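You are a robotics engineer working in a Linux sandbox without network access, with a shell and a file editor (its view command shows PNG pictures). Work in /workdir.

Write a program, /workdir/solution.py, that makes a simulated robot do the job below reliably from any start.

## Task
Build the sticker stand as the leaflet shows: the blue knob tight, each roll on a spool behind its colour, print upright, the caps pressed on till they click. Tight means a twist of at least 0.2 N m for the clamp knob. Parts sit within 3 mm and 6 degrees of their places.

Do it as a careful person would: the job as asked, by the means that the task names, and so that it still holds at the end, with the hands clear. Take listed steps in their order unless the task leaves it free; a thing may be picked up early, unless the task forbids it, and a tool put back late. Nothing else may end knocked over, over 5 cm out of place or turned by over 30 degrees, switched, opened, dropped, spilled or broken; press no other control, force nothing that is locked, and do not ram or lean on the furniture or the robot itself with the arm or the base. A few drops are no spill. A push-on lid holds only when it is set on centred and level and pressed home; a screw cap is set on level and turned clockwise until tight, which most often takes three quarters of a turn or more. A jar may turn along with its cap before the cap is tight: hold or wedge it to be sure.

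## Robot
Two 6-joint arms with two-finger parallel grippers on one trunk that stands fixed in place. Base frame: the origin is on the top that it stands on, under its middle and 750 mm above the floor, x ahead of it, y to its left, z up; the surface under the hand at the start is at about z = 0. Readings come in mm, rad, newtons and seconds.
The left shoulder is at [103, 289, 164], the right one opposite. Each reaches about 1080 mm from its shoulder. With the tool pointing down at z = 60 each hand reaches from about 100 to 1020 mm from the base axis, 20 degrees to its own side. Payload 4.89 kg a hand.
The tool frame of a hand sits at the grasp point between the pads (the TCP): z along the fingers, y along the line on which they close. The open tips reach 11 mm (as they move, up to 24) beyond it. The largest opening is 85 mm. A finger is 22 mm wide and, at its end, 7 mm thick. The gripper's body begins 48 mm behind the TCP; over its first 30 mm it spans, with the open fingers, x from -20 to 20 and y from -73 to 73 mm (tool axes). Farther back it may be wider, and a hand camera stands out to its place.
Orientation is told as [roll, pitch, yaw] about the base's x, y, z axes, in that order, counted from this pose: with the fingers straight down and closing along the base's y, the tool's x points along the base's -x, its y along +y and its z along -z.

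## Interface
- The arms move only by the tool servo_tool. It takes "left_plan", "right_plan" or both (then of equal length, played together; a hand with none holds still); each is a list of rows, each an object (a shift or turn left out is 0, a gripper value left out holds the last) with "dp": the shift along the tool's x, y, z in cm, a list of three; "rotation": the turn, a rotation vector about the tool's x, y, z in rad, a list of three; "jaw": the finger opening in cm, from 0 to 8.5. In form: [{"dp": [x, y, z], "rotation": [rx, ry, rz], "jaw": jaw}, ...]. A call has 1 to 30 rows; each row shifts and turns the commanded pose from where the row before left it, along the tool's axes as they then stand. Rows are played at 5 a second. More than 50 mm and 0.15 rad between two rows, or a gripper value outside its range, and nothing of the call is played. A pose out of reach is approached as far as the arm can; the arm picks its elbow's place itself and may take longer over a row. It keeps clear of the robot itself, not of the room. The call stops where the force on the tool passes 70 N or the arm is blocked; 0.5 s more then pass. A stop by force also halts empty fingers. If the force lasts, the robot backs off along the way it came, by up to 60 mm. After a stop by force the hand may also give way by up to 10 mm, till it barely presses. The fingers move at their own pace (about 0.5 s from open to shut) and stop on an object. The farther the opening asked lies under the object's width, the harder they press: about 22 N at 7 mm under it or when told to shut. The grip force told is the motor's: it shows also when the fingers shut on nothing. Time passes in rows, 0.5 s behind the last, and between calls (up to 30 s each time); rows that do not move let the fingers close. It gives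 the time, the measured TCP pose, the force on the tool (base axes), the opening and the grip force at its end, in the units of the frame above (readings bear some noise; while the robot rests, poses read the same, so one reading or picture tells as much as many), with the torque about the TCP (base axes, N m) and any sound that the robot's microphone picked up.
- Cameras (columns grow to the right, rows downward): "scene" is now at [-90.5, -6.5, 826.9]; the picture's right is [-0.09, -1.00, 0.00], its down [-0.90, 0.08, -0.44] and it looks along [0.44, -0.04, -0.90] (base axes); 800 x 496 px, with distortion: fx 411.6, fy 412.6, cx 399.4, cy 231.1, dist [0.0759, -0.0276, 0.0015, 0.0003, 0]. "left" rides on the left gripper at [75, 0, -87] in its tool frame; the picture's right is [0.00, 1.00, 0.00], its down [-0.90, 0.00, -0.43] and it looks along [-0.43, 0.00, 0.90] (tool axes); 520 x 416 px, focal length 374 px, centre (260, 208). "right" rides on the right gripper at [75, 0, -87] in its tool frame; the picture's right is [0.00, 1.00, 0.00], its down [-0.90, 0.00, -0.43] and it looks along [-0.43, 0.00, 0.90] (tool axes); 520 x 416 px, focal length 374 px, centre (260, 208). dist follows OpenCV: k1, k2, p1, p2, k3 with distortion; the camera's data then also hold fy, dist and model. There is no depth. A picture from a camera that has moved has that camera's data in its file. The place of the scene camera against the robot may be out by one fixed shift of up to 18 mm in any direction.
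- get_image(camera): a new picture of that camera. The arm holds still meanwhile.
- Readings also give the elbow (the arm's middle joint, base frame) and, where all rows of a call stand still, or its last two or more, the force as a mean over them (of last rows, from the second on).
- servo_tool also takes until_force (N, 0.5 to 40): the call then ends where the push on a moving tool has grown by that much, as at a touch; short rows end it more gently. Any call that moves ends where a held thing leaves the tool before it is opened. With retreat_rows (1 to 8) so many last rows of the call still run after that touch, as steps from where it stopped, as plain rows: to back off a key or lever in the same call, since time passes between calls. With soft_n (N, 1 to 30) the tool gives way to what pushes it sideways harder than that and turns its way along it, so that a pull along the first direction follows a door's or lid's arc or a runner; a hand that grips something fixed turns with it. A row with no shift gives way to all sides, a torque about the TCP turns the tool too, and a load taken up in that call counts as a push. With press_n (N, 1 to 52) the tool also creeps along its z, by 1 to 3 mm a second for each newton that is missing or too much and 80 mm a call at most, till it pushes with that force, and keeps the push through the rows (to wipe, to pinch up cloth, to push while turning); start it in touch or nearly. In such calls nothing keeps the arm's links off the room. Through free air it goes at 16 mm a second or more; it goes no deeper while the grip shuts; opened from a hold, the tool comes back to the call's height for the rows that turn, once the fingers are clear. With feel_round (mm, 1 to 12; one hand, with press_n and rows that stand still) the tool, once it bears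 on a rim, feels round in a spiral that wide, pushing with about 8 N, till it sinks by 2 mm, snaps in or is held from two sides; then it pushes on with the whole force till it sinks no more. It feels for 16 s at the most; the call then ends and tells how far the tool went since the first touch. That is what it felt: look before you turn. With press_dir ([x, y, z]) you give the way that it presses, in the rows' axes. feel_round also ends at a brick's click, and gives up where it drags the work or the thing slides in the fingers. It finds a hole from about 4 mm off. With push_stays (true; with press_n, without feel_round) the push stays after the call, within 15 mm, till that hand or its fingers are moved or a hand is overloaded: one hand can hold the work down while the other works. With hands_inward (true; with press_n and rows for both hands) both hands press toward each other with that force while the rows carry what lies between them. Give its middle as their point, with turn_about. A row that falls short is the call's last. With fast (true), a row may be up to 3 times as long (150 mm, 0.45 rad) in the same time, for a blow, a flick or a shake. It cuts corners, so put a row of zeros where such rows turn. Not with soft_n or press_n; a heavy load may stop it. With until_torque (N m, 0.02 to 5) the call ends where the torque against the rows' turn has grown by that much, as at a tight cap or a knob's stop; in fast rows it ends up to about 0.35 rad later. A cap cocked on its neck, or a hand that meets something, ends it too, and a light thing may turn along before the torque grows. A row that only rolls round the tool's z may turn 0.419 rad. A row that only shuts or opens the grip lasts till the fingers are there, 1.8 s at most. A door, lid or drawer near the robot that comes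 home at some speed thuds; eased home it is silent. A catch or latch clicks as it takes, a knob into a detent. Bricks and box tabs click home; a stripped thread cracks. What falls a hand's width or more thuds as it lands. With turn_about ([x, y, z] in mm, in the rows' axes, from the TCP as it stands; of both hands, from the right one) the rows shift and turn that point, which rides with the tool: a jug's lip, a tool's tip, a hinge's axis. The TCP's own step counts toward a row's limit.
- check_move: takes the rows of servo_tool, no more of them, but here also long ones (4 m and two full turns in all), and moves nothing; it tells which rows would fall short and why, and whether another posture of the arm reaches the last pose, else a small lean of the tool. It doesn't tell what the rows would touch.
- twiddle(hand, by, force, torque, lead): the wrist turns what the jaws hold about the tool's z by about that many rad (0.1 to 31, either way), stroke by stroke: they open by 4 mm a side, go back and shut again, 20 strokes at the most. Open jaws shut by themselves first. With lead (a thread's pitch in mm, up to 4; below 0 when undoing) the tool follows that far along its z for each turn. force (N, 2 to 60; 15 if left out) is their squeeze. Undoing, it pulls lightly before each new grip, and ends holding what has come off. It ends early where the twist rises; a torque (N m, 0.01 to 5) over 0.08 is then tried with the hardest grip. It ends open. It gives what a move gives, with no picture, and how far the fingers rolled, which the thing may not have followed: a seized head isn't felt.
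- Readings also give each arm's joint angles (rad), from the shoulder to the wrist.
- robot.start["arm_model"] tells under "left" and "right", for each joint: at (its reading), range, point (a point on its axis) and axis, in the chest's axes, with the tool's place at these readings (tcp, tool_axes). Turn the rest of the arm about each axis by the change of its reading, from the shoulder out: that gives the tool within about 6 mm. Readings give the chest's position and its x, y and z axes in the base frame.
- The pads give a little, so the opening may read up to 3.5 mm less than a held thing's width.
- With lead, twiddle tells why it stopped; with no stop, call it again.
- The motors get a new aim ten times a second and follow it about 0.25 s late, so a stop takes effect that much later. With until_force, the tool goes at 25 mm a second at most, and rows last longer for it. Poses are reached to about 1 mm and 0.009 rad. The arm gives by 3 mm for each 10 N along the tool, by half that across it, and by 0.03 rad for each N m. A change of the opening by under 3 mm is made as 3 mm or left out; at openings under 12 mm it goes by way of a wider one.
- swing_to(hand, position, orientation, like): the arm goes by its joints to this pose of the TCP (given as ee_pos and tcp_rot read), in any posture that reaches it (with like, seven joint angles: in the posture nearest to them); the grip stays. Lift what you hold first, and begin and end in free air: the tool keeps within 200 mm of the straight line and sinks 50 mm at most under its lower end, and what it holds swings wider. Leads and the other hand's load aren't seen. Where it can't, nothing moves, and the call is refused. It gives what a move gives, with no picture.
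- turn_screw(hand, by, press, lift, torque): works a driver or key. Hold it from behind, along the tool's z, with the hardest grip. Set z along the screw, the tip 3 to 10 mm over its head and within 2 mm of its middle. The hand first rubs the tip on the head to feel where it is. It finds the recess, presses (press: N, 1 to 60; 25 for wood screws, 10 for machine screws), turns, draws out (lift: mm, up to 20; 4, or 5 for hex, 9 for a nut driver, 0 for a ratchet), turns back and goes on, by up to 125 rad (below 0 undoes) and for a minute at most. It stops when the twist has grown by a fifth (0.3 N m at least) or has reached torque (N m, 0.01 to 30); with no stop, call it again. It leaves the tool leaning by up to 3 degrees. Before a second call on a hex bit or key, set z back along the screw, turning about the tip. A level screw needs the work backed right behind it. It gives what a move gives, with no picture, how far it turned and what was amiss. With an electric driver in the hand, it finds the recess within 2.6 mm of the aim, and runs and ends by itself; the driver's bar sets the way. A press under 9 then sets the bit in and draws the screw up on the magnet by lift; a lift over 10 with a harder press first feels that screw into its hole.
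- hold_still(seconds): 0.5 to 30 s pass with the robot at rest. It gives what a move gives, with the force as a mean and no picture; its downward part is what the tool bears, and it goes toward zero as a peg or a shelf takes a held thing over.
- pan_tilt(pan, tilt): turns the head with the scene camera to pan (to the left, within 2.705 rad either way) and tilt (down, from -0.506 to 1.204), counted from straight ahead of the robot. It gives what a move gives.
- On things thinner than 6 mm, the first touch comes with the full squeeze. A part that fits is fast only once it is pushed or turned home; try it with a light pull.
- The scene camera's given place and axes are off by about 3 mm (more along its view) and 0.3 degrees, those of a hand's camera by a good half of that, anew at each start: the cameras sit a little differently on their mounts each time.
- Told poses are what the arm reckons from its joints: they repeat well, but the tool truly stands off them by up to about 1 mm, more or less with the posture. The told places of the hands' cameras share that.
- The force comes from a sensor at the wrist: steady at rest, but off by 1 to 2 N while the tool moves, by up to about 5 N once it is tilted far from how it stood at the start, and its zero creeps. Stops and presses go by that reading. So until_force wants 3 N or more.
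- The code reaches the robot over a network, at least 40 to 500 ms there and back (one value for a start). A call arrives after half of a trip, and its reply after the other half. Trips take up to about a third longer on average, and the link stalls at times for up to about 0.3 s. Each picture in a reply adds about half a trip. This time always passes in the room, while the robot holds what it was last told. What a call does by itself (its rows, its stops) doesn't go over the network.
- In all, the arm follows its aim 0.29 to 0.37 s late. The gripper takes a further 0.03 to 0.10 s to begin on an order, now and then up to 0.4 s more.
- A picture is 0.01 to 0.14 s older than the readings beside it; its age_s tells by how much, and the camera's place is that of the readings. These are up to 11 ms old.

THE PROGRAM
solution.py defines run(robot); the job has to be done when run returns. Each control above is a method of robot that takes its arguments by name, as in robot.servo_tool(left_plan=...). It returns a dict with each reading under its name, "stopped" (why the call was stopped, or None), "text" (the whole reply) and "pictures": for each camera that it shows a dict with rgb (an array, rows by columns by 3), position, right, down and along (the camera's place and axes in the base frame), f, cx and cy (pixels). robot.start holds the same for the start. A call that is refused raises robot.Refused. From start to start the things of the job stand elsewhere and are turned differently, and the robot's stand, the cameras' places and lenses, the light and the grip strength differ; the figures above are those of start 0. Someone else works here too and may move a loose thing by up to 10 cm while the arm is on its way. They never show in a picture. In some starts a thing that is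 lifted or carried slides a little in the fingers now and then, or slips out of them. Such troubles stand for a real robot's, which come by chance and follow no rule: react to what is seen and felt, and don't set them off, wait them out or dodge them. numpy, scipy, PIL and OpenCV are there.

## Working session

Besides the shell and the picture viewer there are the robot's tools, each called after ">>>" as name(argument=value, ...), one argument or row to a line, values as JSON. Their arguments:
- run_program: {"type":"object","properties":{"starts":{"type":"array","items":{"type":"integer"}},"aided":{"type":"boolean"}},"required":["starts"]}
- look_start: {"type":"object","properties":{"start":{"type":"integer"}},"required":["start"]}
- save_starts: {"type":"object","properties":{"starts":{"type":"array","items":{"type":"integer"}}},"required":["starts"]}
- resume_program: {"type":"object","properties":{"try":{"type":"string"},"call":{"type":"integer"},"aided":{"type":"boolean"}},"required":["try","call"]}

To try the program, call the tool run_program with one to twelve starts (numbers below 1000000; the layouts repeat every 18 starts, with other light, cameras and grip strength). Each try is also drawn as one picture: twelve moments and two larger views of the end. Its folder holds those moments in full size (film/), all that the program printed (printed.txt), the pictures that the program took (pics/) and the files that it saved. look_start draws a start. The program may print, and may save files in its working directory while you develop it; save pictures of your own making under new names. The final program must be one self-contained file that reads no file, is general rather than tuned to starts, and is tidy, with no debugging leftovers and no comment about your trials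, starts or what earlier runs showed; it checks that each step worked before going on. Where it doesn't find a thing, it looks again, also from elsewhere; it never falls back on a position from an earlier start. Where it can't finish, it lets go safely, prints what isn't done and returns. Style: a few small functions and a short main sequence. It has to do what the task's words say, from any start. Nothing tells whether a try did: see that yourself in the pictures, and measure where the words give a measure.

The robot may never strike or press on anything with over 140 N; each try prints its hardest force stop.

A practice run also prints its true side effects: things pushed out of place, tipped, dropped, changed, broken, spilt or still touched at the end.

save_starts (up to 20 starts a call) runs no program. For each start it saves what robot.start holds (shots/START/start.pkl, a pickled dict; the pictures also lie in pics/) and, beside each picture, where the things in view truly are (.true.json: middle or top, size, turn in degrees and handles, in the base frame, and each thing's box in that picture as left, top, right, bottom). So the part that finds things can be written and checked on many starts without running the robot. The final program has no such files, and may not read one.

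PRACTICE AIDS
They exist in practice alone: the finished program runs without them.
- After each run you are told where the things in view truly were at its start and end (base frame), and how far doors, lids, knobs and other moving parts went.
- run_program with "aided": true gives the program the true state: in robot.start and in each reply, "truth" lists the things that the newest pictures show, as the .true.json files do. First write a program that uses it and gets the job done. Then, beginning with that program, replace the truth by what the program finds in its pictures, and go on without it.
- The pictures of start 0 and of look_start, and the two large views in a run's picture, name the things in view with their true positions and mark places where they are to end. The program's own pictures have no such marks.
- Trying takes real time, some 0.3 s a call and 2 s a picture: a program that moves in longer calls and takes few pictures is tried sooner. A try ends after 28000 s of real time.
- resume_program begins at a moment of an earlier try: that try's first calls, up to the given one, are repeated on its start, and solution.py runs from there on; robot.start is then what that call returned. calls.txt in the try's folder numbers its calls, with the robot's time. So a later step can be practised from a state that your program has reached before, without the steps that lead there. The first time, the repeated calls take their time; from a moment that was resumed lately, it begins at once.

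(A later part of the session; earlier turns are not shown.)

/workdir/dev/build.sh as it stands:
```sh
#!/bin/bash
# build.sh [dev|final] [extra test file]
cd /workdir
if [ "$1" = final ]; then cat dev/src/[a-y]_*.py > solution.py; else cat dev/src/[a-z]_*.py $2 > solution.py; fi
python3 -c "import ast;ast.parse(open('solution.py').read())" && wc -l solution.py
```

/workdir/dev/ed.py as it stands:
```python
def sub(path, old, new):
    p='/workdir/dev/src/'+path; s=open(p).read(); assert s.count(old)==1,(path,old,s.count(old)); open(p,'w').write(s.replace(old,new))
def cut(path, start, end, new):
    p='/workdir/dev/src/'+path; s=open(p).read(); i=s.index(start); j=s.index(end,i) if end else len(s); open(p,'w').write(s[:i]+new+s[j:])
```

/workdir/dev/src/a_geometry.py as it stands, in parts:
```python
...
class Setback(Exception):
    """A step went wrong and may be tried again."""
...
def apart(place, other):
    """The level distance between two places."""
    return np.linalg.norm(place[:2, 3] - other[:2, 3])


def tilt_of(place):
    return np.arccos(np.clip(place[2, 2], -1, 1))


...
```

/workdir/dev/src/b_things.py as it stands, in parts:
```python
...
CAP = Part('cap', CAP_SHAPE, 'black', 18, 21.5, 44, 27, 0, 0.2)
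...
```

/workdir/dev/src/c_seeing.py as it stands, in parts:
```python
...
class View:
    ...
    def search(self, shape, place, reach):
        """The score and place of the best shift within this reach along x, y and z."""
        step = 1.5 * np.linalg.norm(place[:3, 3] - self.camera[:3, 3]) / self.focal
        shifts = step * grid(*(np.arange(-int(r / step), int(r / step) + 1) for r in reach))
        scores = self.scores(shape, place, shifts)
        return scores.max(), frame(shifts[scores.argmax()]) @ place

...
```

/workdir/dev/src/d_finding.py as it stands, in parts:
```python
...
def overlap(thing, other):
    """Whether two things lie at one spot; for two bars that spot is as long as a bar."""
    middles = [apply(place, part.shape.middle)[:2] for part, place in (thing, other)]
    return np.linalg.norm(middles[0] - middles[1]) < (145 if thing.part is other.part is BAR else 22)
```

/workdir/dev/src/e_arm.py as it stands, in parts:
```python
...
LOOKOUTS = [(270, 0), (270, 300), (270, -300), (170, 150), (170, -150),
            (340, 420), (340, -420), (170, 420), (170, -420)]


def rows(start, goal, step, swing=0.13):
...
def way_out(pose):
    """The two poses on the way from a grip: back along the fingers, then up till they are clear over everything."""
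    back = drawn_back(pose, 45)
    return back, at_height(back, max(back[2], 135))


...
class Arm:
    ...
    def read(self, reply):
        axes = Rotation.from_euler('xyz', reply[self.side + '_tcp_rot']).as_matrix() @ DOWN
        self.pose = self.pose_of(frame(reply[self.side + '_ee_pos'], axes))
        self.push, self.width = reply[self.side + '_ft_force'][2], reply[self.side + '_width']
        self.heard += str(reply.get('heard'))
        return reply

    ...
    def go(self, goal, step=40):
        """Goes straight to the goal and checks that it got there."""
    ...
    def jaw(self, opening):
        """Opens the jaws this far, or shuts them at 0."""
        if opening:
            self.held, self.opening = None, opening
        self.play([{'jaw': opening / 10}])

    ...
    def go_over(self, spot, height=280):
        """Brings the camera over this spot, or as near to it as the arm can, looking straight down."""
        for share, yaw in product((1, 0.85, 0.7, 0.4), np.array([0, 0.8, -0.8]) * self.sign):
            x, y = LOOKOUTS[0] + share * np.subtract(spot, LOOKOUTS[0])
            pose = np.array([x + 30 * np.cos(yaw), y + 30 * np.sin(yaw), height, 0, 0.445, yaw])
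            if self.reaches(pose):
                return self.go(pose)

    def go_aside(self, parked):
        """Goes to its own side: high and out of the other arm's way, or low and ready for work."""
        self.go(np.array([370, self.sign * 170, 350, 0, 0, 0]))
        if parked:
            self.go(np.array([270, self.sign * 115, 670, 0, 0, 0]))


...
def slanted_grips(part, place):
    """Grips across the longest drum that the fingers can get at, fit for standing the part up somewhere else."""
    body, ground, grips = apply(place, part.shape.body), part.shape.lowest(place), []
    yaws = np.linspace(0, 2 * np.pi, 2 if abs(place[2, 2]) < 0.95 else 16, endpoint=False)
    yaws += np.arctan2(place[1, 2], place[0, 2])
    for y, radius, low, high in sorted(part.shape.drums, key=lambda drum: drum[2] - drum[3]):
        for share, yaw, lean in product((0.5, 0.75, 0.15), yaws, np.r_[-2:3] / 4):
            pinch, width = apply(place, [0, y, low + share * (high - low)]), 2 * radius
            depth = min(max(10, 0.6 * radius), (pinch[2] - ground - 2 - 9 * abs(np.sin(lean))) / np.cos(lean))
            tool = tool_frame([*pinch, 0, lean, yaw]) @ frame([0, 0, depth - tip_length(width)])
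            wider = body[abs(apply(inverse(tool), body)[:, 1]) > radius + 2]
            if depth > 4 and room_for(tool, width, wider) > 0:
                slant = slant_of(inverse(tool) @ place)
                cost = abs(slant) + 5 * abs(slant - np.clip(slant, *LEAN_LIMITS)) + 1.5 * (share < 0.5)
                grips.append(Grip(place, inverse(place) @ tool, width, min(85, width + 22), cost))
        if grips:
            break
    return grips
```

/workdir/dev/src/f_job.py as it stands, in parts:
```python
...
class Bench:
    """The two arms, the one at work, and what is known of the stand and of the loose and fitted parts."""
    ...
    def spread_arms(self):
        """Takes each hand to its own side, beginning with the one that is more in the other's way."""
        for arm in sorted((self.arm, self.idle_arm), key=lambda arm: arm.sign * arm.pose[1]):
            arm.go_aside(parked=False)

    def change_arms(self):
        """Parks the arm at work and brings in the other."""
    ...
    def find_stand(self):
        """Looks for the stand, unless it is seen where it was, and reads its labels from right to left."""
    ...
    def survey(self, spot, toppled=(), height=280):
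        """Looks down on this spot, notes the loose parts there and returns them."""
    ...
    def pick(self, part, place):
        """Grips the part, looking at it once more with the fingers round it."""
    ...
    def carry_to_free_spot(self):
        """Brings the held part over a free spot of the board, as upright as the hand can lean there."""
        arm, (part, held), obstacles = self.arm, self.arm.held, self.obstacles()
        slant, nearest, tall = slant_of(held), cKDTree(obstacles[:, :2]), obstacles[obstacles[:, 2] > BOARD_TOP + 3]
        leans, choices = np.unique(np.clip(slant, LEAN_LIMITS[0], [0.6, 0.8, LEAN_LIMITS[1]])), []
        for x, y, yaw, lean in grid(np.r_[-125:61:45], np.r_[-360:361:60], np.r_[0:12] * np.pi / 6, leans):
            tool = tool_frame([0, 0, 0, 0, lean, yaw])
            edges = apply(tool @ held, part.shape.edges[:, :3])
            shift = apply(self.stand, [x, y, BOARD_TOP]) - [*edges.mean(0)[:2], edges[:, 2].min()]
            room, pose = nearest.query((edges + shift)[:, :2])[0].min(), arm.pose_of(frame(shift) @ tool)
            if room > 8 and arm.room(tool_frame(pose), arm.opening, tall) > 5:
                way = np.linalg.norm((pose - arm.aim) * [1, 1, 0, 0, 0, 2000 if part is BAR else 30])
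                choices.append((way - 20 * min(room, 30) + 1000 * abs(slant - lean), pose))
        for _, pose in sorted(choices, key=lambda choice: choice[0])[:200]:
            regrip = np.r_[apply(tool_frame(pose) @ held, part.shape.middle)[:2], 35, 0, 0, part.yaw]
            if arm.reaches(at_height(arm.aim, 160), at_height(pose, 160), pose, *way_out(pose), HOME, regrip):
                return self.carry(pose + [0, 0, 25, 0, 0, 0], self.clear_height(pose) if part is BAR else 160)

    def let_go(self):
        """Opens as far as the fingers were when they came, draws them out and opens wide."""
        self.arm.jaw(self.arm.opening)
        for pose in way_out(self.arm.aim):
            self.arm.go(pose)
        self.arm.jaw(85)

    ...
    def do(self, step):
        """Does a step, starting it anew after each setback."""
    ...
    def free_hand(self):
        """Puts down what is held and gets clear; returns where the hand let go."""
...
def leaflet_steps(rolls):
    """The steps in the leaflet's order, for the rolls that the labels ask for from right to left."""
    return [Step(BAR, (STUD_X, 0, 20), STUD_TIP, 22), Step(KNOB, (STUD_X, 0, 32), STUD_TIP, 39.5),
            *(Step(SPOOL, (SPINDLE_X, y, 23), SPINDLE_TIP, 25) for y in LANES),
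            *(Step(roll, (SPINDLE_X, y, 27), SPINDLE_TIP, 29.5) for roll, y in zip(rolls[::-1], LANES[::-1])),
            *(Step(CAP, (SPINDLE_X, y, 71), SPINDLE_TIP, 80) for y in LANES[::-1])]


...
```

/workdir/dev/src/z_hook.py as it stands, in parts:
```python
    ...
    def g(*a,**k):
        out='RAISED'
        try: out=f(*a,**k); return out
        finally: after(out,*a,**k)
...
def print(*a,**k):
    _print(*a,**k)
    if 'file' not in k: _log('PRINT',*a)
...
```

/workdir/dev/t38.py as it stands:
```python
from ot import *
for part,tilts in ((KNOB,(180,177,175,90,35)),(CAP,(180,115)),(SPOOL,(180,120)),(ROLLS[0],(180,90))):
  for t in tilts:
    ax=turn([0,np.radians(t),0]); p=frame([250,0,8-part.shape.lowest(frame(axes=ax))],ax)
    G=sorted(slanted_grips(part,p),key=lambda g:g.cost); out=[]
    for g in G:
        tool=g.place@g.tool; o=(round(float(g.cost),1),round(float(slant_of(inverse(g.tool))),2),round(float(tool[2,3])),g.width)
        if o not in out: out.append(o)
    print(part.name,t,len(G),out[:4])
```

```bash
cd /workdir/dev; PYTHONPATH=. python3 - <<'E'
from ed import sub
sub('e_arm.py',' + 2 * (share < 0.5)',' + 1.5 * (share < 0.5)')
E
cat > t_flip.py <<'E'


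def _test(robot):
    """turns the knob and a cap upside down and fits them from there"""
    b=Bench(robot); b.spread_arms(); b.change_arms(); b.find_stand()
    for spot in LOOKOUTS[:3]: b.survey(spot)
    steps=leaflet_steps(list(b.words)); b.do(steps[0])
    for step in (steps[1],steps[-1]):
        b.upset.add(step.part); lost=[]; g=globals(); keep=slant_of,straight_grips
        place=b.locate(step,lost)
        for _ in range(4):
            print('TILT',step.part.name,round(np.degrees(tilt_of(place))))
            if tilt_of(place)>2.8: break
            g['slant_of']=lambda held: np.arctan2(-held[0,2],held[2,2]); g['straight_grips']=lambda *a: iter(())
            try: b.pick(step.part,place)
            except Setback as e: print('topple',e)
            spot=b.free_hand(); g['slant_of'],g['straight_grips']=keep
            seen=[t.place for t in b.survey(spot,{step.part},140) if t.part is step.part]
            if not seen: print('not seen'); break
            place=max(seen,key=tilt_of)
        if step.part is CAP:
            real=b.locate
            def locate(step,lost_at):
                spot=lost_at[0] if lost_at else place[:2,3]
                b.survey(spot,{CAP})
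                seen=[t.place for t in b.survey(spot,{CAP},140) if t.part is CAP and np.linalg.norm(t.place[:2,3]-spot)<60]
                if not seen: raise Setback('flipped cap not seen')
                return max(seen,key=tilt_of)
            b.locate=locate
        try: b.do(step); print(step.part.name,'ON')
        except Setback as e: print('FAILED',e)
    b.arm.go_aside(False)
E
./build.sh dev /workdir/dev/t_flip.py
```

```text
1168 solution.py
```

>>> run_program(
  starts=[2031,2032,2033,2034],
)

```text
start 2031: the program ran to its end; ended at 1000 s after 524 calls; force stops 0; side effects: none; picture: runs/062_start2031/film.png
truly, at the start (base frame, mm): roll spool middle [360.0, 150.0, 32.0], turned -90.0 degrees; red sticker roll middle [370.0, -436.0, 28.0], turned -2.0 degrees; roll spool middle [235.0, 155.0, 32.0], turned -90.0 degrees; yellow sticker roll middle [285.0, -325.0, 28.0], turned -90.0 degrees; roll spool middle [300.0, 260.0, 32.0], turned -90.0 degrees; green sticker roll middle [380.0, -325.0, 28.0], turned -90.0 degrees; guide bar middle [188.0, -90.0, 34.0], turned -90.0 degrees; spindle cap middle [200.0, -325.0, 19.0], turned -90.0 degrees; spindle cap middle [205.0, -400.0, 19.0], turned -90.0 degrees; spindle cap middle [289.0, -414.0, 19.0], turned 52.0 degrees; clamp knob middle [194.0, 237.0, 17.0], turned -4.0 degrees; leaflet middle [545.0, -90.0, 133.0], turned -90.0 degrees; sticker stand base middle [320.0, -90.0, 45.0], turned -90.0 degrees; sticker kit board middle [295.0, -90.0, 19.0], turned -90.0 degrees
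truly, at the end (base frame, mm): roll spool middle [360.0, 150.0, 32.0], turned -90.0 degrees; red sticker roll middle [370.0, -436.0, 28.0], turned -2.0 degrees; roll spool middle [235.0, 155.0, 32.0], turned -90.0 degrees; yellow sticker roll middle [285.0, -325.0, 28.0], turned -90.0 degrees; roll spool middle [300.0, 260.0, 32.0], turned -90.0 degrees; green sticker roll middle [380.0, -325.0, 28.0], turned -90.0 degrees; guide bar middle [264.0, -89.0, 46.0], turned -90.0 degrees; spindle cap middle [193.0, -334.0, 21.0], turned -106.0 degrees; spindle cap middle [205.0, -400.0, 19.0], turned -90.0 degrees; spindle cap middle [289.0, -414.0, 19.0], turned 52.0 degrees; clamp knob middle [265.0, -90.0, 41.0], turned -73.0 degrees; leaflet middle [550.0, -90.0, 133.0], turned -90.0 degrees; sticker stand base middle [320.0, -90.0, 45.0], turned -90.0 degrees; sticker kit board middle [295.0, -90.0, 19.0], turned -90.0 degrees
TILT clamp knob 0
TILT clamp knob 91
TILT clamp knob 180
clamp knob: it has to be set down and gripped anew
clamp knob: it has to be set down and gripped anew
clamp knob ON
TILT cap 0
TILT cap 178
cap: it is not where it was
cap: it has to be set down and gripped anew
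cap: there is no way to grip it
cap: flipped cap not seen
cap: flipped cap not seen
cap: flipped cap not seen
cap: flipped cap not seen
cap: flipped cap not seen
cap: flipped cap not seen
cap: the arm did not get to its aim
cap: the arm did not get to its aim
cap: the arm did not get to its aim
FAILED the cap could not be fitted

start 2032: the program ran to its end; ended at 1367 s after 1236 calls; force stops 0; side effects: none; picture: runs/062_start2032/film.png
truly, at the start (base frame, mm): roll spool middle [360.0, 200.0, 32.0], turned -90.0 degrees; red sticker roll middle [377.0, -366.0, 28.0], turned 35.0 degrees; roll spool middle [235.0, 205.0, 32.0], turned -90.0 degrees; yellow sticker roll middle [285.0, -275.0, 28.0], turned -90.0 degrees; roll spool middle [300.0, 310.0, 32.0], turned -90.0 degrees; green sticker roll middle [380.0, -275.0, 28.0], turned -90.0 degrees; guide bar middle [105.0, -6.0, 26.0], turned -94.0 degrees; spindle cap middle [200.0, -275.0, 19.0], turned -90.0 degrees; spindle cap middle [205.0, -350.0, 19.0], turned -90.0 degrees; spindle cap middle [280.0, -365.0, 19.0], turned -90.0 degrees; clamp knob middle [200.0, 295.0, 17.0], turned -90.0 degrees; leaflet middle [545.0, -40.0, 133.0], turned -90.0 degrees; sticker stand base middle [320.0, -40.0, 45.0], turned -90.0 degrees; sticker kit board middle [295.0, -40.0, 19.0], turned -90.0 degrees
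truly, at the end (base frame, mm): roll spool middle [360.0, 200.0, 32.0], turned -90.0 degrees; red sticker roll middle [377.0, -366.0, 28.0], turned 35.0 degrees; roll spool middle [235.0, 205.0, 32.0], turned -90.0 degrees; yellow sticker roll middle [285.0, -275.0, 28.0], turned -90.0 degrees; roll spool middle [300.0, 310.0, 32.0], turned -90.0 degrees; green sticker roll middle [380.0, -275.0, 28.0], turned -90.0 degrees; guide bar middle [263.0, -41.0, 46.0], turned -90.0 degrees; spindle cap middle [215.0, -284.0, 21.0], turned 134.0 degrees; spindle cap middle [205.0, -350.0, 19.0], turned -90.0 degrees; spindle cap middle [280.0, -365.0, 19.0], turned -90.0 degrees; clamp knob middle [264.0, -40.0, 41.0], turned -148.0 degrees; leaflet middle [545.0, -40.0, 133.0], turned -90.0 degrees; sticker stand base middle [319.0, -40.0, 45.0], turned -90.0 degrees; sticker kit board middle [295.0, -40.0, 19.0], turned -90.0 degrees
TILT clamp knob 0
topple it is not where it was
TILT clamp knob 0
TILT clamp knob 92
TILT clamp knob 180
clamp knob: it has to be set down and gripped anew
clamp knob: it has to be set down and gripped anew
clamp knob: it has to be set down and gripped anew
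clamp knob: it has to be set down and gripped anew
clamp knob: it has to be set down and gripped anew
clamp knob: it has to be set down and gripped anew
clamp knob: it has to be set down and gripped anew
clamp knob: it has to be set down and gripped anew
clamp knob: it has to be set down and gripped anew
clamp knob: it has to be set down and gripped anew
clamp knob: it has to be set down and gripped anew
clamp knob ON
TILT cap 0
TILT cap 0
TILT cap 0
TILT cap 118
topple there is no way to grip it
cap: there is no way to grip it
cap: there is no way to grip it
cap: flipped cap not seen
cap: flipped cap not seen
cap: flipped cap not seen
cap: flipped cap not seen
cap: flipped cap not seen
cap: flipped cap not seen
cap: the arm did not get to its aim
cap: the arm did not get to its aim
cap: the arm did not get to its aim
cap: the arm did not get to its aim
FAILED the cap could not be fitted

start 2033: the program ran to its end; ended at 1134 s after 599 calls; force stops 1, the hardest at 70 N; side effects: none; picture: runs/062_start2033/film.png
truly, at the start (base frame, mm): roll spool middle [360.0, 200.0, 32.0], turned -90.0 degrees; red sticker roll middle [365.0, -370.0, 28.0], turned -90.0 degrees; roll spool middle [235.0, 205.0, 32.0], turned -90.0 degrees; yellow sticker roll middle [276.0, -287.0, 28.0], turned 103.0 degrees; roll spool middle [300.0, 310.0, 32.0], turned -90.0 degrees; green sticker roll middle [374.0, -268.0, 28.0], turned -170.0 degrees; guide bar middle [115.0, -21.0, 26.0], turned -94.0 degrees; spindle cap middle [200.0, -275.0, 19.0], turned -90.0 degrees; spindle cap middle [205.0, -350.0, 19.0], turned -90.0 degrees; spindle cap middle [267.0, -378.0, 19.0], turned 32.0 degrees; leaflet middle [545.0, -40.0, 133.0], turned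 -90.0 degrees; sticker stand base middle [320.0, -40.0, 45.0], turned -90.0 degrees; sticker kit board middle [295.0, -40.0, 19.0], turned -90.0 degrees
truly, at the end (base frame, mm): roll spool middle [360.0, 200.0, 32.0], turned -90.0 degrees; red sticker roll middle [365.0, -370.0, 28.0], turned -90.0 degrees; roll spool middle [235.0, 205.0, 32.0], turned -90.0 degrees; yellow sticker roll middle [276.0, -287.0, 28.0], turned 103.0 degrees; roll spool middle [300.0, 310.0, 32.0], turned -90.0 degrees; green sticker roll middle [374.0, -268.0, 28.0], turned -170.0 degrees; guide bar middle [265.0, -41.0, 46.0], turned -90.0 degrees; spindle cap middle [191.0, -282.0, 21.0], turned -115.0 degrees; spindle cap middle [205.0, -350.0, 19.0], turned -90.0 degrees; spindle cap middle [267.0, -378.0, 19.0], turned 32.0 degrees; clamp knob middle [265.0, -41.0, 41.0], turned 154.0 degrees; leaflet middle [549.0, -40.0, 133.0], turned -91.0 degrees; sticker stand base middle [320.0, -40.0, 45.0], turned -90.0 degrees; sticker kit board middle [295.0, -40.0, 19.0], turned -90.0 degrees
TILT clamp knob 0
TILT clamp knob 91
TILT clamp knob 179
clamp knob: it has to be set down and gripped anew
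clamp knob: it has to be set down and gripped anew
clamp knob: it has to be set down and gripped anew
clamp knob ON
TILT cap 0
TILT cap 173
cap: it has to be set down and gripped anew
cap: there is no way to grip it
cap: flipped cap not seen
cap: flipped cap not seen
cap: flipped cap not seen
cap: flipped cap not seen
cap: flipped cap not seen
cap: flipped cap not seen
cap: the arm did not get to its aim
cap: the arm did not get to its aim
cap: the arm did not get to its aim
cap: the arm did not get to its aim
FAILED the cap could not be fitted

start 2034: the program ran to its end; ended at 1201 s after 820 calls; force stops 0; side effects: none; picture: runs/062_start2034/film.png
truly, at the start (base frame, mm): roll spool middle [360.0, 200.0, 32.0], turned -90.0 degrees; red sticker roll middle [365.0, -370.0, 28.0], turned -90.0 degrees; roll spool middle [235.0, 205.0, 32.0], turned -90.0 degrees; yellow sticker roll middle [285.0, -275.0, 28.0], turned -90.0 degrees; roll spool middle [300.0, 310.0, 32.0], turned -90.0 degrees; green sticker roll middle [380.0, -275.0, 28.0], turned -90.0 degrees; guide bar middle [188.0, -40.0, 34.0], turned -90.0 degrees; spindle cap middle [200.0, -275.0, 19.0], turned -90.0 degrees; spindle cap middle [205.0, -350.0, 19.0], turned -90.0 degrees; spindle cap middle [280.0, -365.0, 19.0], turned -90.0 degrees; clamp knob middle [200.0, 295.0, 17.0], turned -90.0 degrees; leaflet middle [545.0, -40.0, 133.0], turned -90.0 degrees; sticker stand base middle [320.0, -40.0, 45.0], turned -90.0 degrees; sticker kit board middle [295.0, -40.0, 19.0], turned -90.0 degrees
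truly, at the end (base frame, mm): roll spool middle [360.0, 200.0, 32.0], turned -90.0 degrees; red sticker roll middle [365.0, -370.0, 28.0], turned -90.0 degrees; roll spool middle [235.0, 205.0, 32.0], turned -90.0 degrees; yellow sticker roll middle [285.0, -275.0, 28.0], turned -90.0 degrees; roll spool middle [300.0, 310.0, 32.0], turned -90.0 degrees; green sticker roll middle [380.0, -275.0, 28.0], turned -90.0 degrees; guide bar middle [265.0, -41.0, 46.0], turned -90.0 degrees; spindle cap middle [355.0, -140.0, 81.0], turned 161.0 degrees; spindle cap middle [205.0, -350.0, 19.0], turned -90.0 degrees; spindle cap middle [280.0, -365.0, 19.0], turned -90.0 degrees; clamp knob middle [265.0, -40.0, 41.0], turned 3.0 degrees; leaflet middle [545.0, -40.0, 133.0], turned -90.0 degrees; sticker stand base middle [320.0, -40.0, 45.0], turned -90.0 degrees; sticker kit board middle [295.0, -40.0, 19.0], turned -90.0 degrees
TILT clamp knob 0
TILT clamp knob 90
TILT clamp knob 180
clamp knob: it has to be set down and gripped anew
clamp knob: it has to be set down and gripped anew
clamp knob: it has to be set down and gripped anew
clamp knob: it has to be set down and gripped anew
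clamp knob: it has to be set down and gripped anew
clamp knob: it has to be set down and gripped anew
clamp knob ON
TILT cap 0
TILT cap 0
TILT cap 116
TILT cap 120
cap: it has to be set down and gripped anew
cap ON
```

```bash
cd /workdir; f=runs/062_start2033/log.txt; n=$(grep -n "no way to grip" $f | head -1 | cut -d: -f1); sed -n "$((n-22)),$((n+22))p" $f | cut -c1-190; echo ...; grep -n "stopped\|did not get" $f | tail -8 | cut -c1-330
```

```text
[795.6] l go [300.     0.   280.     0.     0.45   0.  ] = None -> [298.6    0.4  279.3   -0.     0.45   0.  ] f [-1.1, 0.2, -0.1] w 84.7 
look 55 _lk find_stand
[798.5] l go [ 354.97 -140.78  150.      0.      0.      0.  ] = None -> [ 355.   -141.2   150.7     0.      0.01    0.  ] f [-0.4, 0.3, 0.8] w 84.7 
look 56 _lk look_at_stand
  stand [320.13 -40.27  -0.27] tilt 0.0 yaw 0.1 score 0.94
  follow cap LOST [ 355.97 -142.46   67.6 ] tilt 2.6 yaw 0.1 d [ 0.63 -2.27 -7.13] score 0.07
[802.0] l go [ 241.3  -281.8   280.      0.      0.45    0.  ] = None -> [ 240.2  -281.6   279.2    -0.      0.44   -0.  ] f [-0.2, 1.1, 0.8] w 84.7 
look 57 _lk survey
  survey [ 211. -282.] {} yello[ 277 -287    7] red r[ 365 -369    9] green[ 374 -268    8] cap[ 201 -282   24]t121h179 cap[ 206 -350    7] cap[ 268 -378    6]
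[814.3] l go [ 241.3  -281.8   140.      0.      0.45    0.  ] = None -> [ 241.3  -281.6   139.8    -0.      0.45   -0.  ] f [-0.3, 0.8, 2.0] w 84.7 
look 58 _lk survey
  survey [ 211. -282.] {} yello[ 276 -287    7] cap[ 201 -282   25]t121h-180 cap[ 206 -350    8]
  unreachable [ 179.43 -282.28   33.58    0.     -0.5     0.  ]
  unreachable [ 179.43 -282.28   33.58    0.      0.5    -3.14]
[823.4] l go [370 170 350   0   0   0] = None -> [369.   169.5  350.2   -0.01  -0.     0.  ] f [-0.7, 0.2, 0.6] w 84.7 
[826.4] l go [270 115 670   0   0   0] = None -> [268.8  113.6  670.4    0.    -0.01  -0.01] f [-0.5, -0.1, 1.0] w 84.7 
[829.3] r go [ 370 -170  350    0    0    0] = None -> [ 369.9 -169.5  349.7    0.     0.     0. ] f [-0.6, -0.7, -0.2] w 84.7 
[830.6] r jaw 85 = None -> [ 369.7 -169.5  349.5    0.     0.     0. ] f [-0.7, -0.8, 0.0] w 84.7 
[833.1] r go [300.     0.   280.     0.     0.45  -0.  ] = None -> [298.7    1.1  279.9   -0.01   0.44  -0.  ] f [0.1, -1.6, -1.7] w 84.7 
look 59 _lk calibrate
  mount [ 0.71  0.71 -2.85]
== FIT cap (35, -100, 71) RAISED
PRINT cap: there is no way to grip it
[835.4] r jaw 85 = None -> [299.     1.   279.9   -0.     0.44  -0.  ] f [0.1, -2.0, -1.4] w 84.7 
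[837.0] r go [318.92   0.42 320.62  -0.     0.44  -0.  ] = None -> [318.8    0.8  320.3   -0.     0.44  -0.  ] f [-0.2, -1.1, -1.6] w 84.7 
[838.4] r go [318.92   0.42 320.62  -0.     0.44  -0.  ] = None -> [318.8    1.   320.3   -0.     0.44  -0.  ] f [-0.3, -1.1, -1.8] w 84.7 
[839.6] r jaw 85 = None -> [318.8    1.   320.4   -0.     0.44  -0.  ] f [-0.2, -1.1, -1.8] w 84.7 
[841.5] r go [300.     0.   280.     0.     0.45  -0.  ] = None -> [300.1   -0.2  279.8    0.     0.44   0.01] f [0.3, -1.2, -1.8] w 84.7 
look 60 _lk find_stand
[844.4] r go [ 355.34 -140.19  150.      0.      0.      0.  ] = None -> [ 354.4 -139.6  149.8    0.     0.     0. ] f [-0.1, -1.4, -0.7] w 84.7 
look 61 _lk look_at_stand
  stand [319.51 -41.15   0.51] tilt 0.0 yaw 0.2 score 0.91
  follow cap LOST [ 353.39 -143.34   73.73] tilt 5.3 yaw 0.3 d [-1.51 -2.33 -1.78] score 0.06
[847.9] r go [328.7    1.1  280.     0.     0.45  -0.  ] = None -> [329.2    1.2  279.5   -0.     0.44   0.  ] f [0.0, -1.6, -1.8] w 84.7 
look 62 _lk survey
  survey [299.   1.] {} spool[234 206   5] spool[359 200   7]
[865.0] r go [328.7    1.1  140.     0.     0.45  -0.  ] = None -> [327.6    1.4  140.     0.     0.45   0.  ] f [-0.6, -0.9, -1.4] w 84.7 
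look 63 _lk survey
  survey [299.   1.] {} 
== FIT cap (35, -100, 71) RAISED
PRINT cap: flipped cap not seen
[872.5] r jaw 85 = None -> [327.7    1.3  140.2   -0.     0.45  -0.  ] f [-0.1, -1.2, -1.9] w 84.7 
[874.0] r go [347.76   1.19 180.61   0.     0.45   0.  ] = None -> [347.9    1.1  180.6    0.     0.45  -0.  ] f [0.1, -1.3, -1.6] w 84.7 
[875.3] r go [347.76   1.19 180.61   0.     0.45   0.  ] = None -> [347.5    1.2  180.3   -0.     0.45  -0.  ] f [0.4, -1.5, -1.6] w 84.7 
[876.6] r jaw 85 = None -> [347.5    1.2  180.4   -0.     0.45  -0.  ] f [0.2, -1.3, -1.7] w 84.7 
...
626:PRINT cap: the arm did not get to its aim
628:[1106.3] r go [517.54 -10.23 311.77  -0.01   0.41   0.  ] = RAISED -> [509.9  -10.4  299.9   -0.01   0.41   0.  ] f [-0.5, -1.0, -1.6] w 84.7 the right wrist leant on something, up to 21 N | stops so far: 4 | stopped in row 2 (right hand): the arm was blocked; the commanded pose is now the measured one
635:[1116.7] r go [529.6  -10.6  280.     0.     0.45  -0.  ] = RAISED -> [495.4  -18.6  276.7   -0.     0.42   0.  ] f [0.2, -1.2, -1.9] w 84.7 the right wrist leant on something, up to 161 N | stops so far: 5 | stopped in row 7 (right hand): the arm was blocked; the commanded pose is now the measured one
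638:PRINT cap: the arm did not get to its aim
640:[1119.6] r go [513.91 -18.38 317.71  -0.     0.42   0.  ] = RAISED -> [505.6  -19.1  304.9   -0.     0.43   0.  ] f [0.5, -1.4, -2.0] w 84.7 the right wrist leant on something, up to 26 N | stops so far: 6 | stopped in row 2 (right hand): the arm was blocked; the commanded pose is now the measured one
647:[1129.1] r go [525.4  -18.6  280.     0.     0.45  -0.  ] = RAISED -> [510.9  -27.3  272.3   -0.     0.41  -0.  ] f [-0.3, -1.2, -1.7] w 84.7 the right wrist leant on something, up to 93 N | stops so far: 7, the hardest at 70 N | stopped in row 7 (right hand): the force on the tool passed its limit at 70 N (the readings are 
650:PRINT cap: the arm did not get to its aim
652:[1131.7] r go [528.75 -27.25 313.61  -0.     0.41  -0.  ] = RAISED -> [508.7  -28.   273.6   -0.     0.42   0.  ] f [0.3, -1.8, -1.9] w 84.7 the right wrist leant on something, up to 62 N | stops so far: 8, the hardest at 70 N | stopped in row 2 (right hand): the arm was blocked (hand on something outside); the commanded pos
```

View /workdir/runs/062_start2033/film.png

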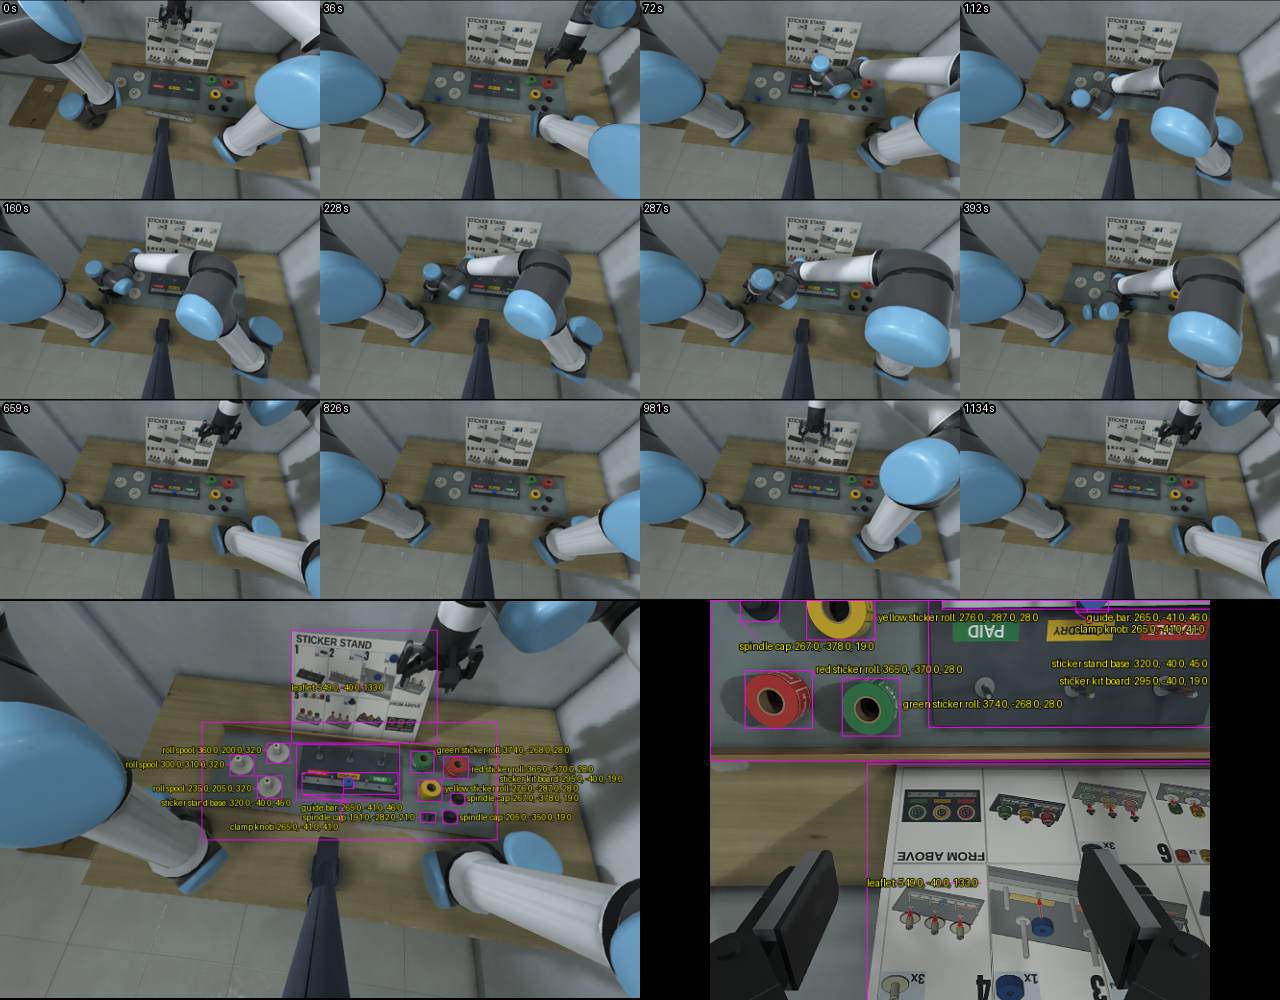

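```bash
cd /workdir; for s in 2031 2032 2033 2034; do echo == $s; grep -o "leant on something, up to [0-9]* N" runs/062_start$s/log.txt | awk '{print $(NF-1)}' | tr '\n' ' '; echo; done
python3 - <<'E'
import re
for s in (2032,2034):
    print('==',s); L=open(f'/workdir/runs/062_start{s}/log.txt').read().split('\n')
    a=[i for i,l in enumerate(L) if 'TILT clamp knob 180' in l][0]; b=[i for i,l in enumerate(L) if 'clamp knob ON' in l][0]
    un=0; line=''
    for i in range(a,b):
        l=L[i]
        if 'unreachable' in l: un+=1
        if "'height': 140" in l: line=re.search(r'clamp\[[^\]]*\]\S*',l).group(0) if 'clamp' in l else 'none'
        if 'jaw 0' in l: line+=f' un{un} pick '+l.split()[1]+re.search(r'-> (\[[^\]]*\])',l).group(1); un=0
        if "('step', 4)" in l: print(re.sub(' +',' ',line+f' un{un} put '+re.search(r'-> (\[[^\]]*\])',l).group(1))); un=0
E
grep -l "leant on" runs/*/log.txt | tr '\n' ' '
```

```text
== 2031
23 25 56 53 15 54 7 78 15 56 
== 2032
67 6 48 6 48 49 7 33 9 33 55 45 
== 2033
56 17 60 12 71 21 161 26 20 93 26 62 9 
== 2034

== 2032
clamp[207 320 32]t180h-117 un12 pick r[205.9 317.6 33.1 0. 0. 1.61] un0 put [189. 311.2 36.3 -0. -0.5 1.05]
clamp[196 324 32]t180h-89 un18 pick r[195.1 319.6 34.6 -0. -0.25 1.56] un17 put [209.3 320. 38. -0. 0.8 0. ]
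clamp[181 320 31]t180h-100 un21 pick r[181.1 314.8 35. 0. -0.25 1.76] un18 put [209.7 319.7 38.7 -0. 0.8 -0. ]
clamp[177 321 30]t180h-4 un19 pick r[176.4 315.8 33.9 -0. -0.25 1.5 ] un16 put [208.3 319.6 38.5 -0. 0.8 -0. ]
clamp[179 322 30]t180h133 un17 pick r[179. 316.4 33.9 -0. -0.25 1.45] un16 put [207.2 319.3 38.2 -0. 0.8 -0. ]
clamp[178 319 31]t180h-16 un18 pick r[178. 316.1 33.2 0. -0.25 1.51] un16 put [208. 319.7 35.7 0. 0.8 0. ]
clamp[179 323 30]t180h-126 un19 pick r[179.6 318.9 34.1 0. -0.25 1.67] un17 put [209.2 319. 38.2 -0. 0.8 0. ]
clamp[179 320 31]t180h88 un18 pick r[178.6 313. 33.7 0. -0.25 1.4 ] un16 put [207.6 318.7 38.6 0. 0.8 -0. ]
clamp[179 319 30]t180h107 un19 pick r[179.2 314.3 35.2 -0. -0.25 1.76] un19 put [209.2 320. 38.6 -0. 0.8 -0. ]
clamp[177 322 30]t180h76 un18 pick r[173.6 311.8 35. -0. -0.5 1.28] un11 put [211.2 319. 39.3 -0. 0.81 -0. ]
clamp[209 321 22]t90h180 un14 pick r[197.3 320.7 37.3 -0. 0. 0. ] un7 put [203.4 319.5 34.6 -0. 0.8 0. ]
== 2034
clamp[206 320 29]t180h112 un17 pick r[206. 316.6 33.7 0. -0.25 1.58] un16 put [208.7 320.2 37.2 -0. 0.8 -0.01]
clamp[182 321 29]t180h23 un19 pick r[181.5 316.4 35.4 0. -0.25 1.42] un18 put [211.4 321.4 36.7 0.01 0.8 0. ]
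clamp[183 322 28]t180h-151 un19 pick r[183.8 317.9 34.9 0. -0.26 1.6 ] un17 put [210.2 321.3 37.6 0. 0.8 -0. ]
clamp[182 321 30]t180h128 un18 pick r[181.6 316.7 35.2 0. -0.25 1.41] un18 put [209.8 320.7 38.5 0. 0.8 -0. ]
clamp[181 322 29]t180h117 un18 pick r[188. 329.1 33.8 -0. -0.5 3.88] un21 put [210. 320.9 39.8 -0.01 0.8 -0.01]
clamp[210 317 22]t90h-179 un14 pick r[198.8 312.2 37.9 0. -0. 0.02] un8 put [204.6 320.8 34.9 0. 0.8 0. ]
runs/023_start104/log.txt runs/033_start104/log.txt runs/062_start2031/log.txt runs/062_start2032/log.txt runs/062_start2033/log.txt 
```

```bash
cd /workdir/dev; PYTHONPATH=. python3 - <<'E'
from ed import sub
sub('e_arm.py','''        """Brings the camera over this spot, or as near to it as the arm can, looking straight down."""
        for share, yaw in product((1, 0.85, 0.7, 0.4), np.array([0, 0.8, -0.8]) * self.sign):
            x, y = LOOKOUTS[0] + share * np.subtract(spot, LOOKOUTS[0])
''','''        """Brings the camera over this spot, or as near to it as the arm can and may, looking straight down."""
        for share, yaw in product((1, 0.85, 0.7, 0.4), np.array([0, 0.8, -0.8]) * self.sign):
            x, y = LOOKOUTS[0] + share * (np.clip(spot, *LOOKING_AREA) - LOOKOUTS[0])
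''')
sub('e_arm.py','''            (340, 420), (340, -420), (170, 420), (170, -420)]
''','''            (340, 420), (340, -420), (170, 420), (170, -420)]
LOOKING_AREA = ((0, -500), (400, 500))  # keeps the wrist off the leaflet and the walls
''')
sub('e_arm.py','''    """Grips across the longest drum that the fingers can get at, fit for standing the part up somewhere else."""''',
'''    """Grips across the drums, the longest first, fit for standing the part up somewhere else."""''')
sub('e_arm.py','''    for y, radius, low, high in sorted(part.shape.drums, key=lambda drum: drum[2] - drum[3]):''',
'''    for rank, (y, radius, low, high) in enumerate(sorted(part.shape.drums, key=lambda drum: drum[2] - drum[3])):''')
sub('e_arm.py',''' + 1.5 * (share < 0.5)''',''' + 1.5 * (share < 0.5) + 4 * rank''')
sub('e_arm.py','''        if grips:
            break
    return grips''','''    return grips''')
sub('f_job.py','''                choices.append((way - 20 * min(room, 30) + 1000 * abs(slant - lean), pose))''',
'''                choices.append((way - 20 * min(room, 30) + 1000 * (abs(slant - lean) + (slant - lean) ** 2), pose))''')
sub('f_job.py','''        """Opens as far as the fingers were when they came, draws them out and opens wide."""
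        self.arm.jaw(self.arm.opening)
        for pose in way_out(self.arm.aim):
            self.arm.go(pose)
''','''        """Opens as far as the fingers were when they came, draws them out from among the parts and opens wide."""
        self.arm.jaw(self.arm.opening)
        if self.arm.aim[2] < 130:
            for pose in way_out(self.arm.aim):
                self.arm.go(pose)
''')
E
python3 t38.py; python3 - <<'E'
s=open('/workdir/dev/t_flip.py').read()
a=s.index("        if step.part is CAP:"); b=s.index("        try: b.do(step)")
s=s[:a]+'''        if step.part is CAP:
            spot0=place[:2,3]; others=[t for t in b.loose if t.part is CAP and apart(t.place,place)>25]
            real=b.survey
            def survey(*a,**k):
                return [t for t in real(*a,**k) if not any(overlap(t,o) for o in others)]
            b.survey=survey
'''+s[b:]
open('/workdir/dev/t_flip.py','w').write(s)
E
./build.sh dev /workdir/dev/t_flip.py; grep -n "leant on" ../runs/023_start104/log.txt ../runs/033_start104/log.txt | cut -c1-250 | head -4
```

```text
clamp knob 180 96 [(12.1, 2.64, 35, 31.2), (13.6, 3.14, 33, 31.2), (13.6, 2.89, 35, 31.2), (14.8, -2.64, 35, 31.2)]
clamp knob 177 96 [(11.8, 2.59, 35, 31.2), (11.9, 2.6, 35, 31.2), (12.0, 2.62, 35, 31.2), (12.1, 2.64, 35, 31.2)]
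clamp knob 175 128 [(11.6, 2.8, 35, 31.2), (11.6, 2.55, 35, 31.2), (11.6, 2.81, 35, 31.2), (11.6, 2.56, 35, 31.2)]
clamp knob 90 30 [(1.2, 1.07, 35, 31.2), (2.7, 1.32, 37, 31.2), (2.7, 1.07, 35, 31.2), (3.9, -1.07, 35, 31.2)]
clamp knob 35 30 [(0.1, -0.11, 35, 31.2), (0.1, 0.11, 35, 31.2), (0.1, -0.11, 36, 31.2), (0.1, 0.11, 36, 31.2)]
cap 180 240 [(14.6, 2.64, 38, 39.0), (14.6, 2.64, 37, 39.0), (16.1, 2.89, 39, 39.0), (16.1, 2.89, 38, 39.0)]
cap 115 32 [(3.8, 1.51, 35, 21.8), (6.5, -1.51, 35, 21.8), (7.8, 1.51, 36, 39.0), (7.8, 1.51, 35, 39.0)]
spool 180 240 [(14.6, 2.64, 46, 75.0), (14.6, 2.64, 45, 75.0), (16.1, 2.89, 45, 75.0), (16.1, 2.64, 47, 75.0)]
spool 120 40 [(4.3, 1.59, 42, 24), (4.3, 1.59, 37, 24), (5.8, 1.84, 44, 24), (5.8, 1.84, 38, 24)]
red roll 180 240 [(10.6, 2.64, 32, 56), (12.1, 2.89, 31, 56), (12.1, 2.64, 44, 56), (13.3, -2.64, 32, 56)]
red roll 90 30 [(1.2, 1.07, 38, 56), (2.7, 1.32, 39, 56), (2.7, 1.07, 38, 56), (3.9, -1.07, 38, 56)]
1165 solution.py
../runs/023_start104/log.txt:122:[107.4] r probe [379.43 339.41  10.     0.     1.05  -1.57] ('step', 4) = True -> [373.6  331.2   75.6    0.01   1.05  -1.57] f [-0.5, 0.9, 2.1] w 23.9 the right forearm leant on something, up to 77 N | hardest press 
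../runs/033_start104/log.txt:563:[838.3] r probe [248.85 309.17  10.     0.     1.05   0.  ] ('step', 4) = True -> [248.5  309.9   57.9   -0.     1.05   0.  ] f [0.2, 0.5, 3.2] w 23.6 the right forearm leant on something, up to 5 N | stopped in row 8
```

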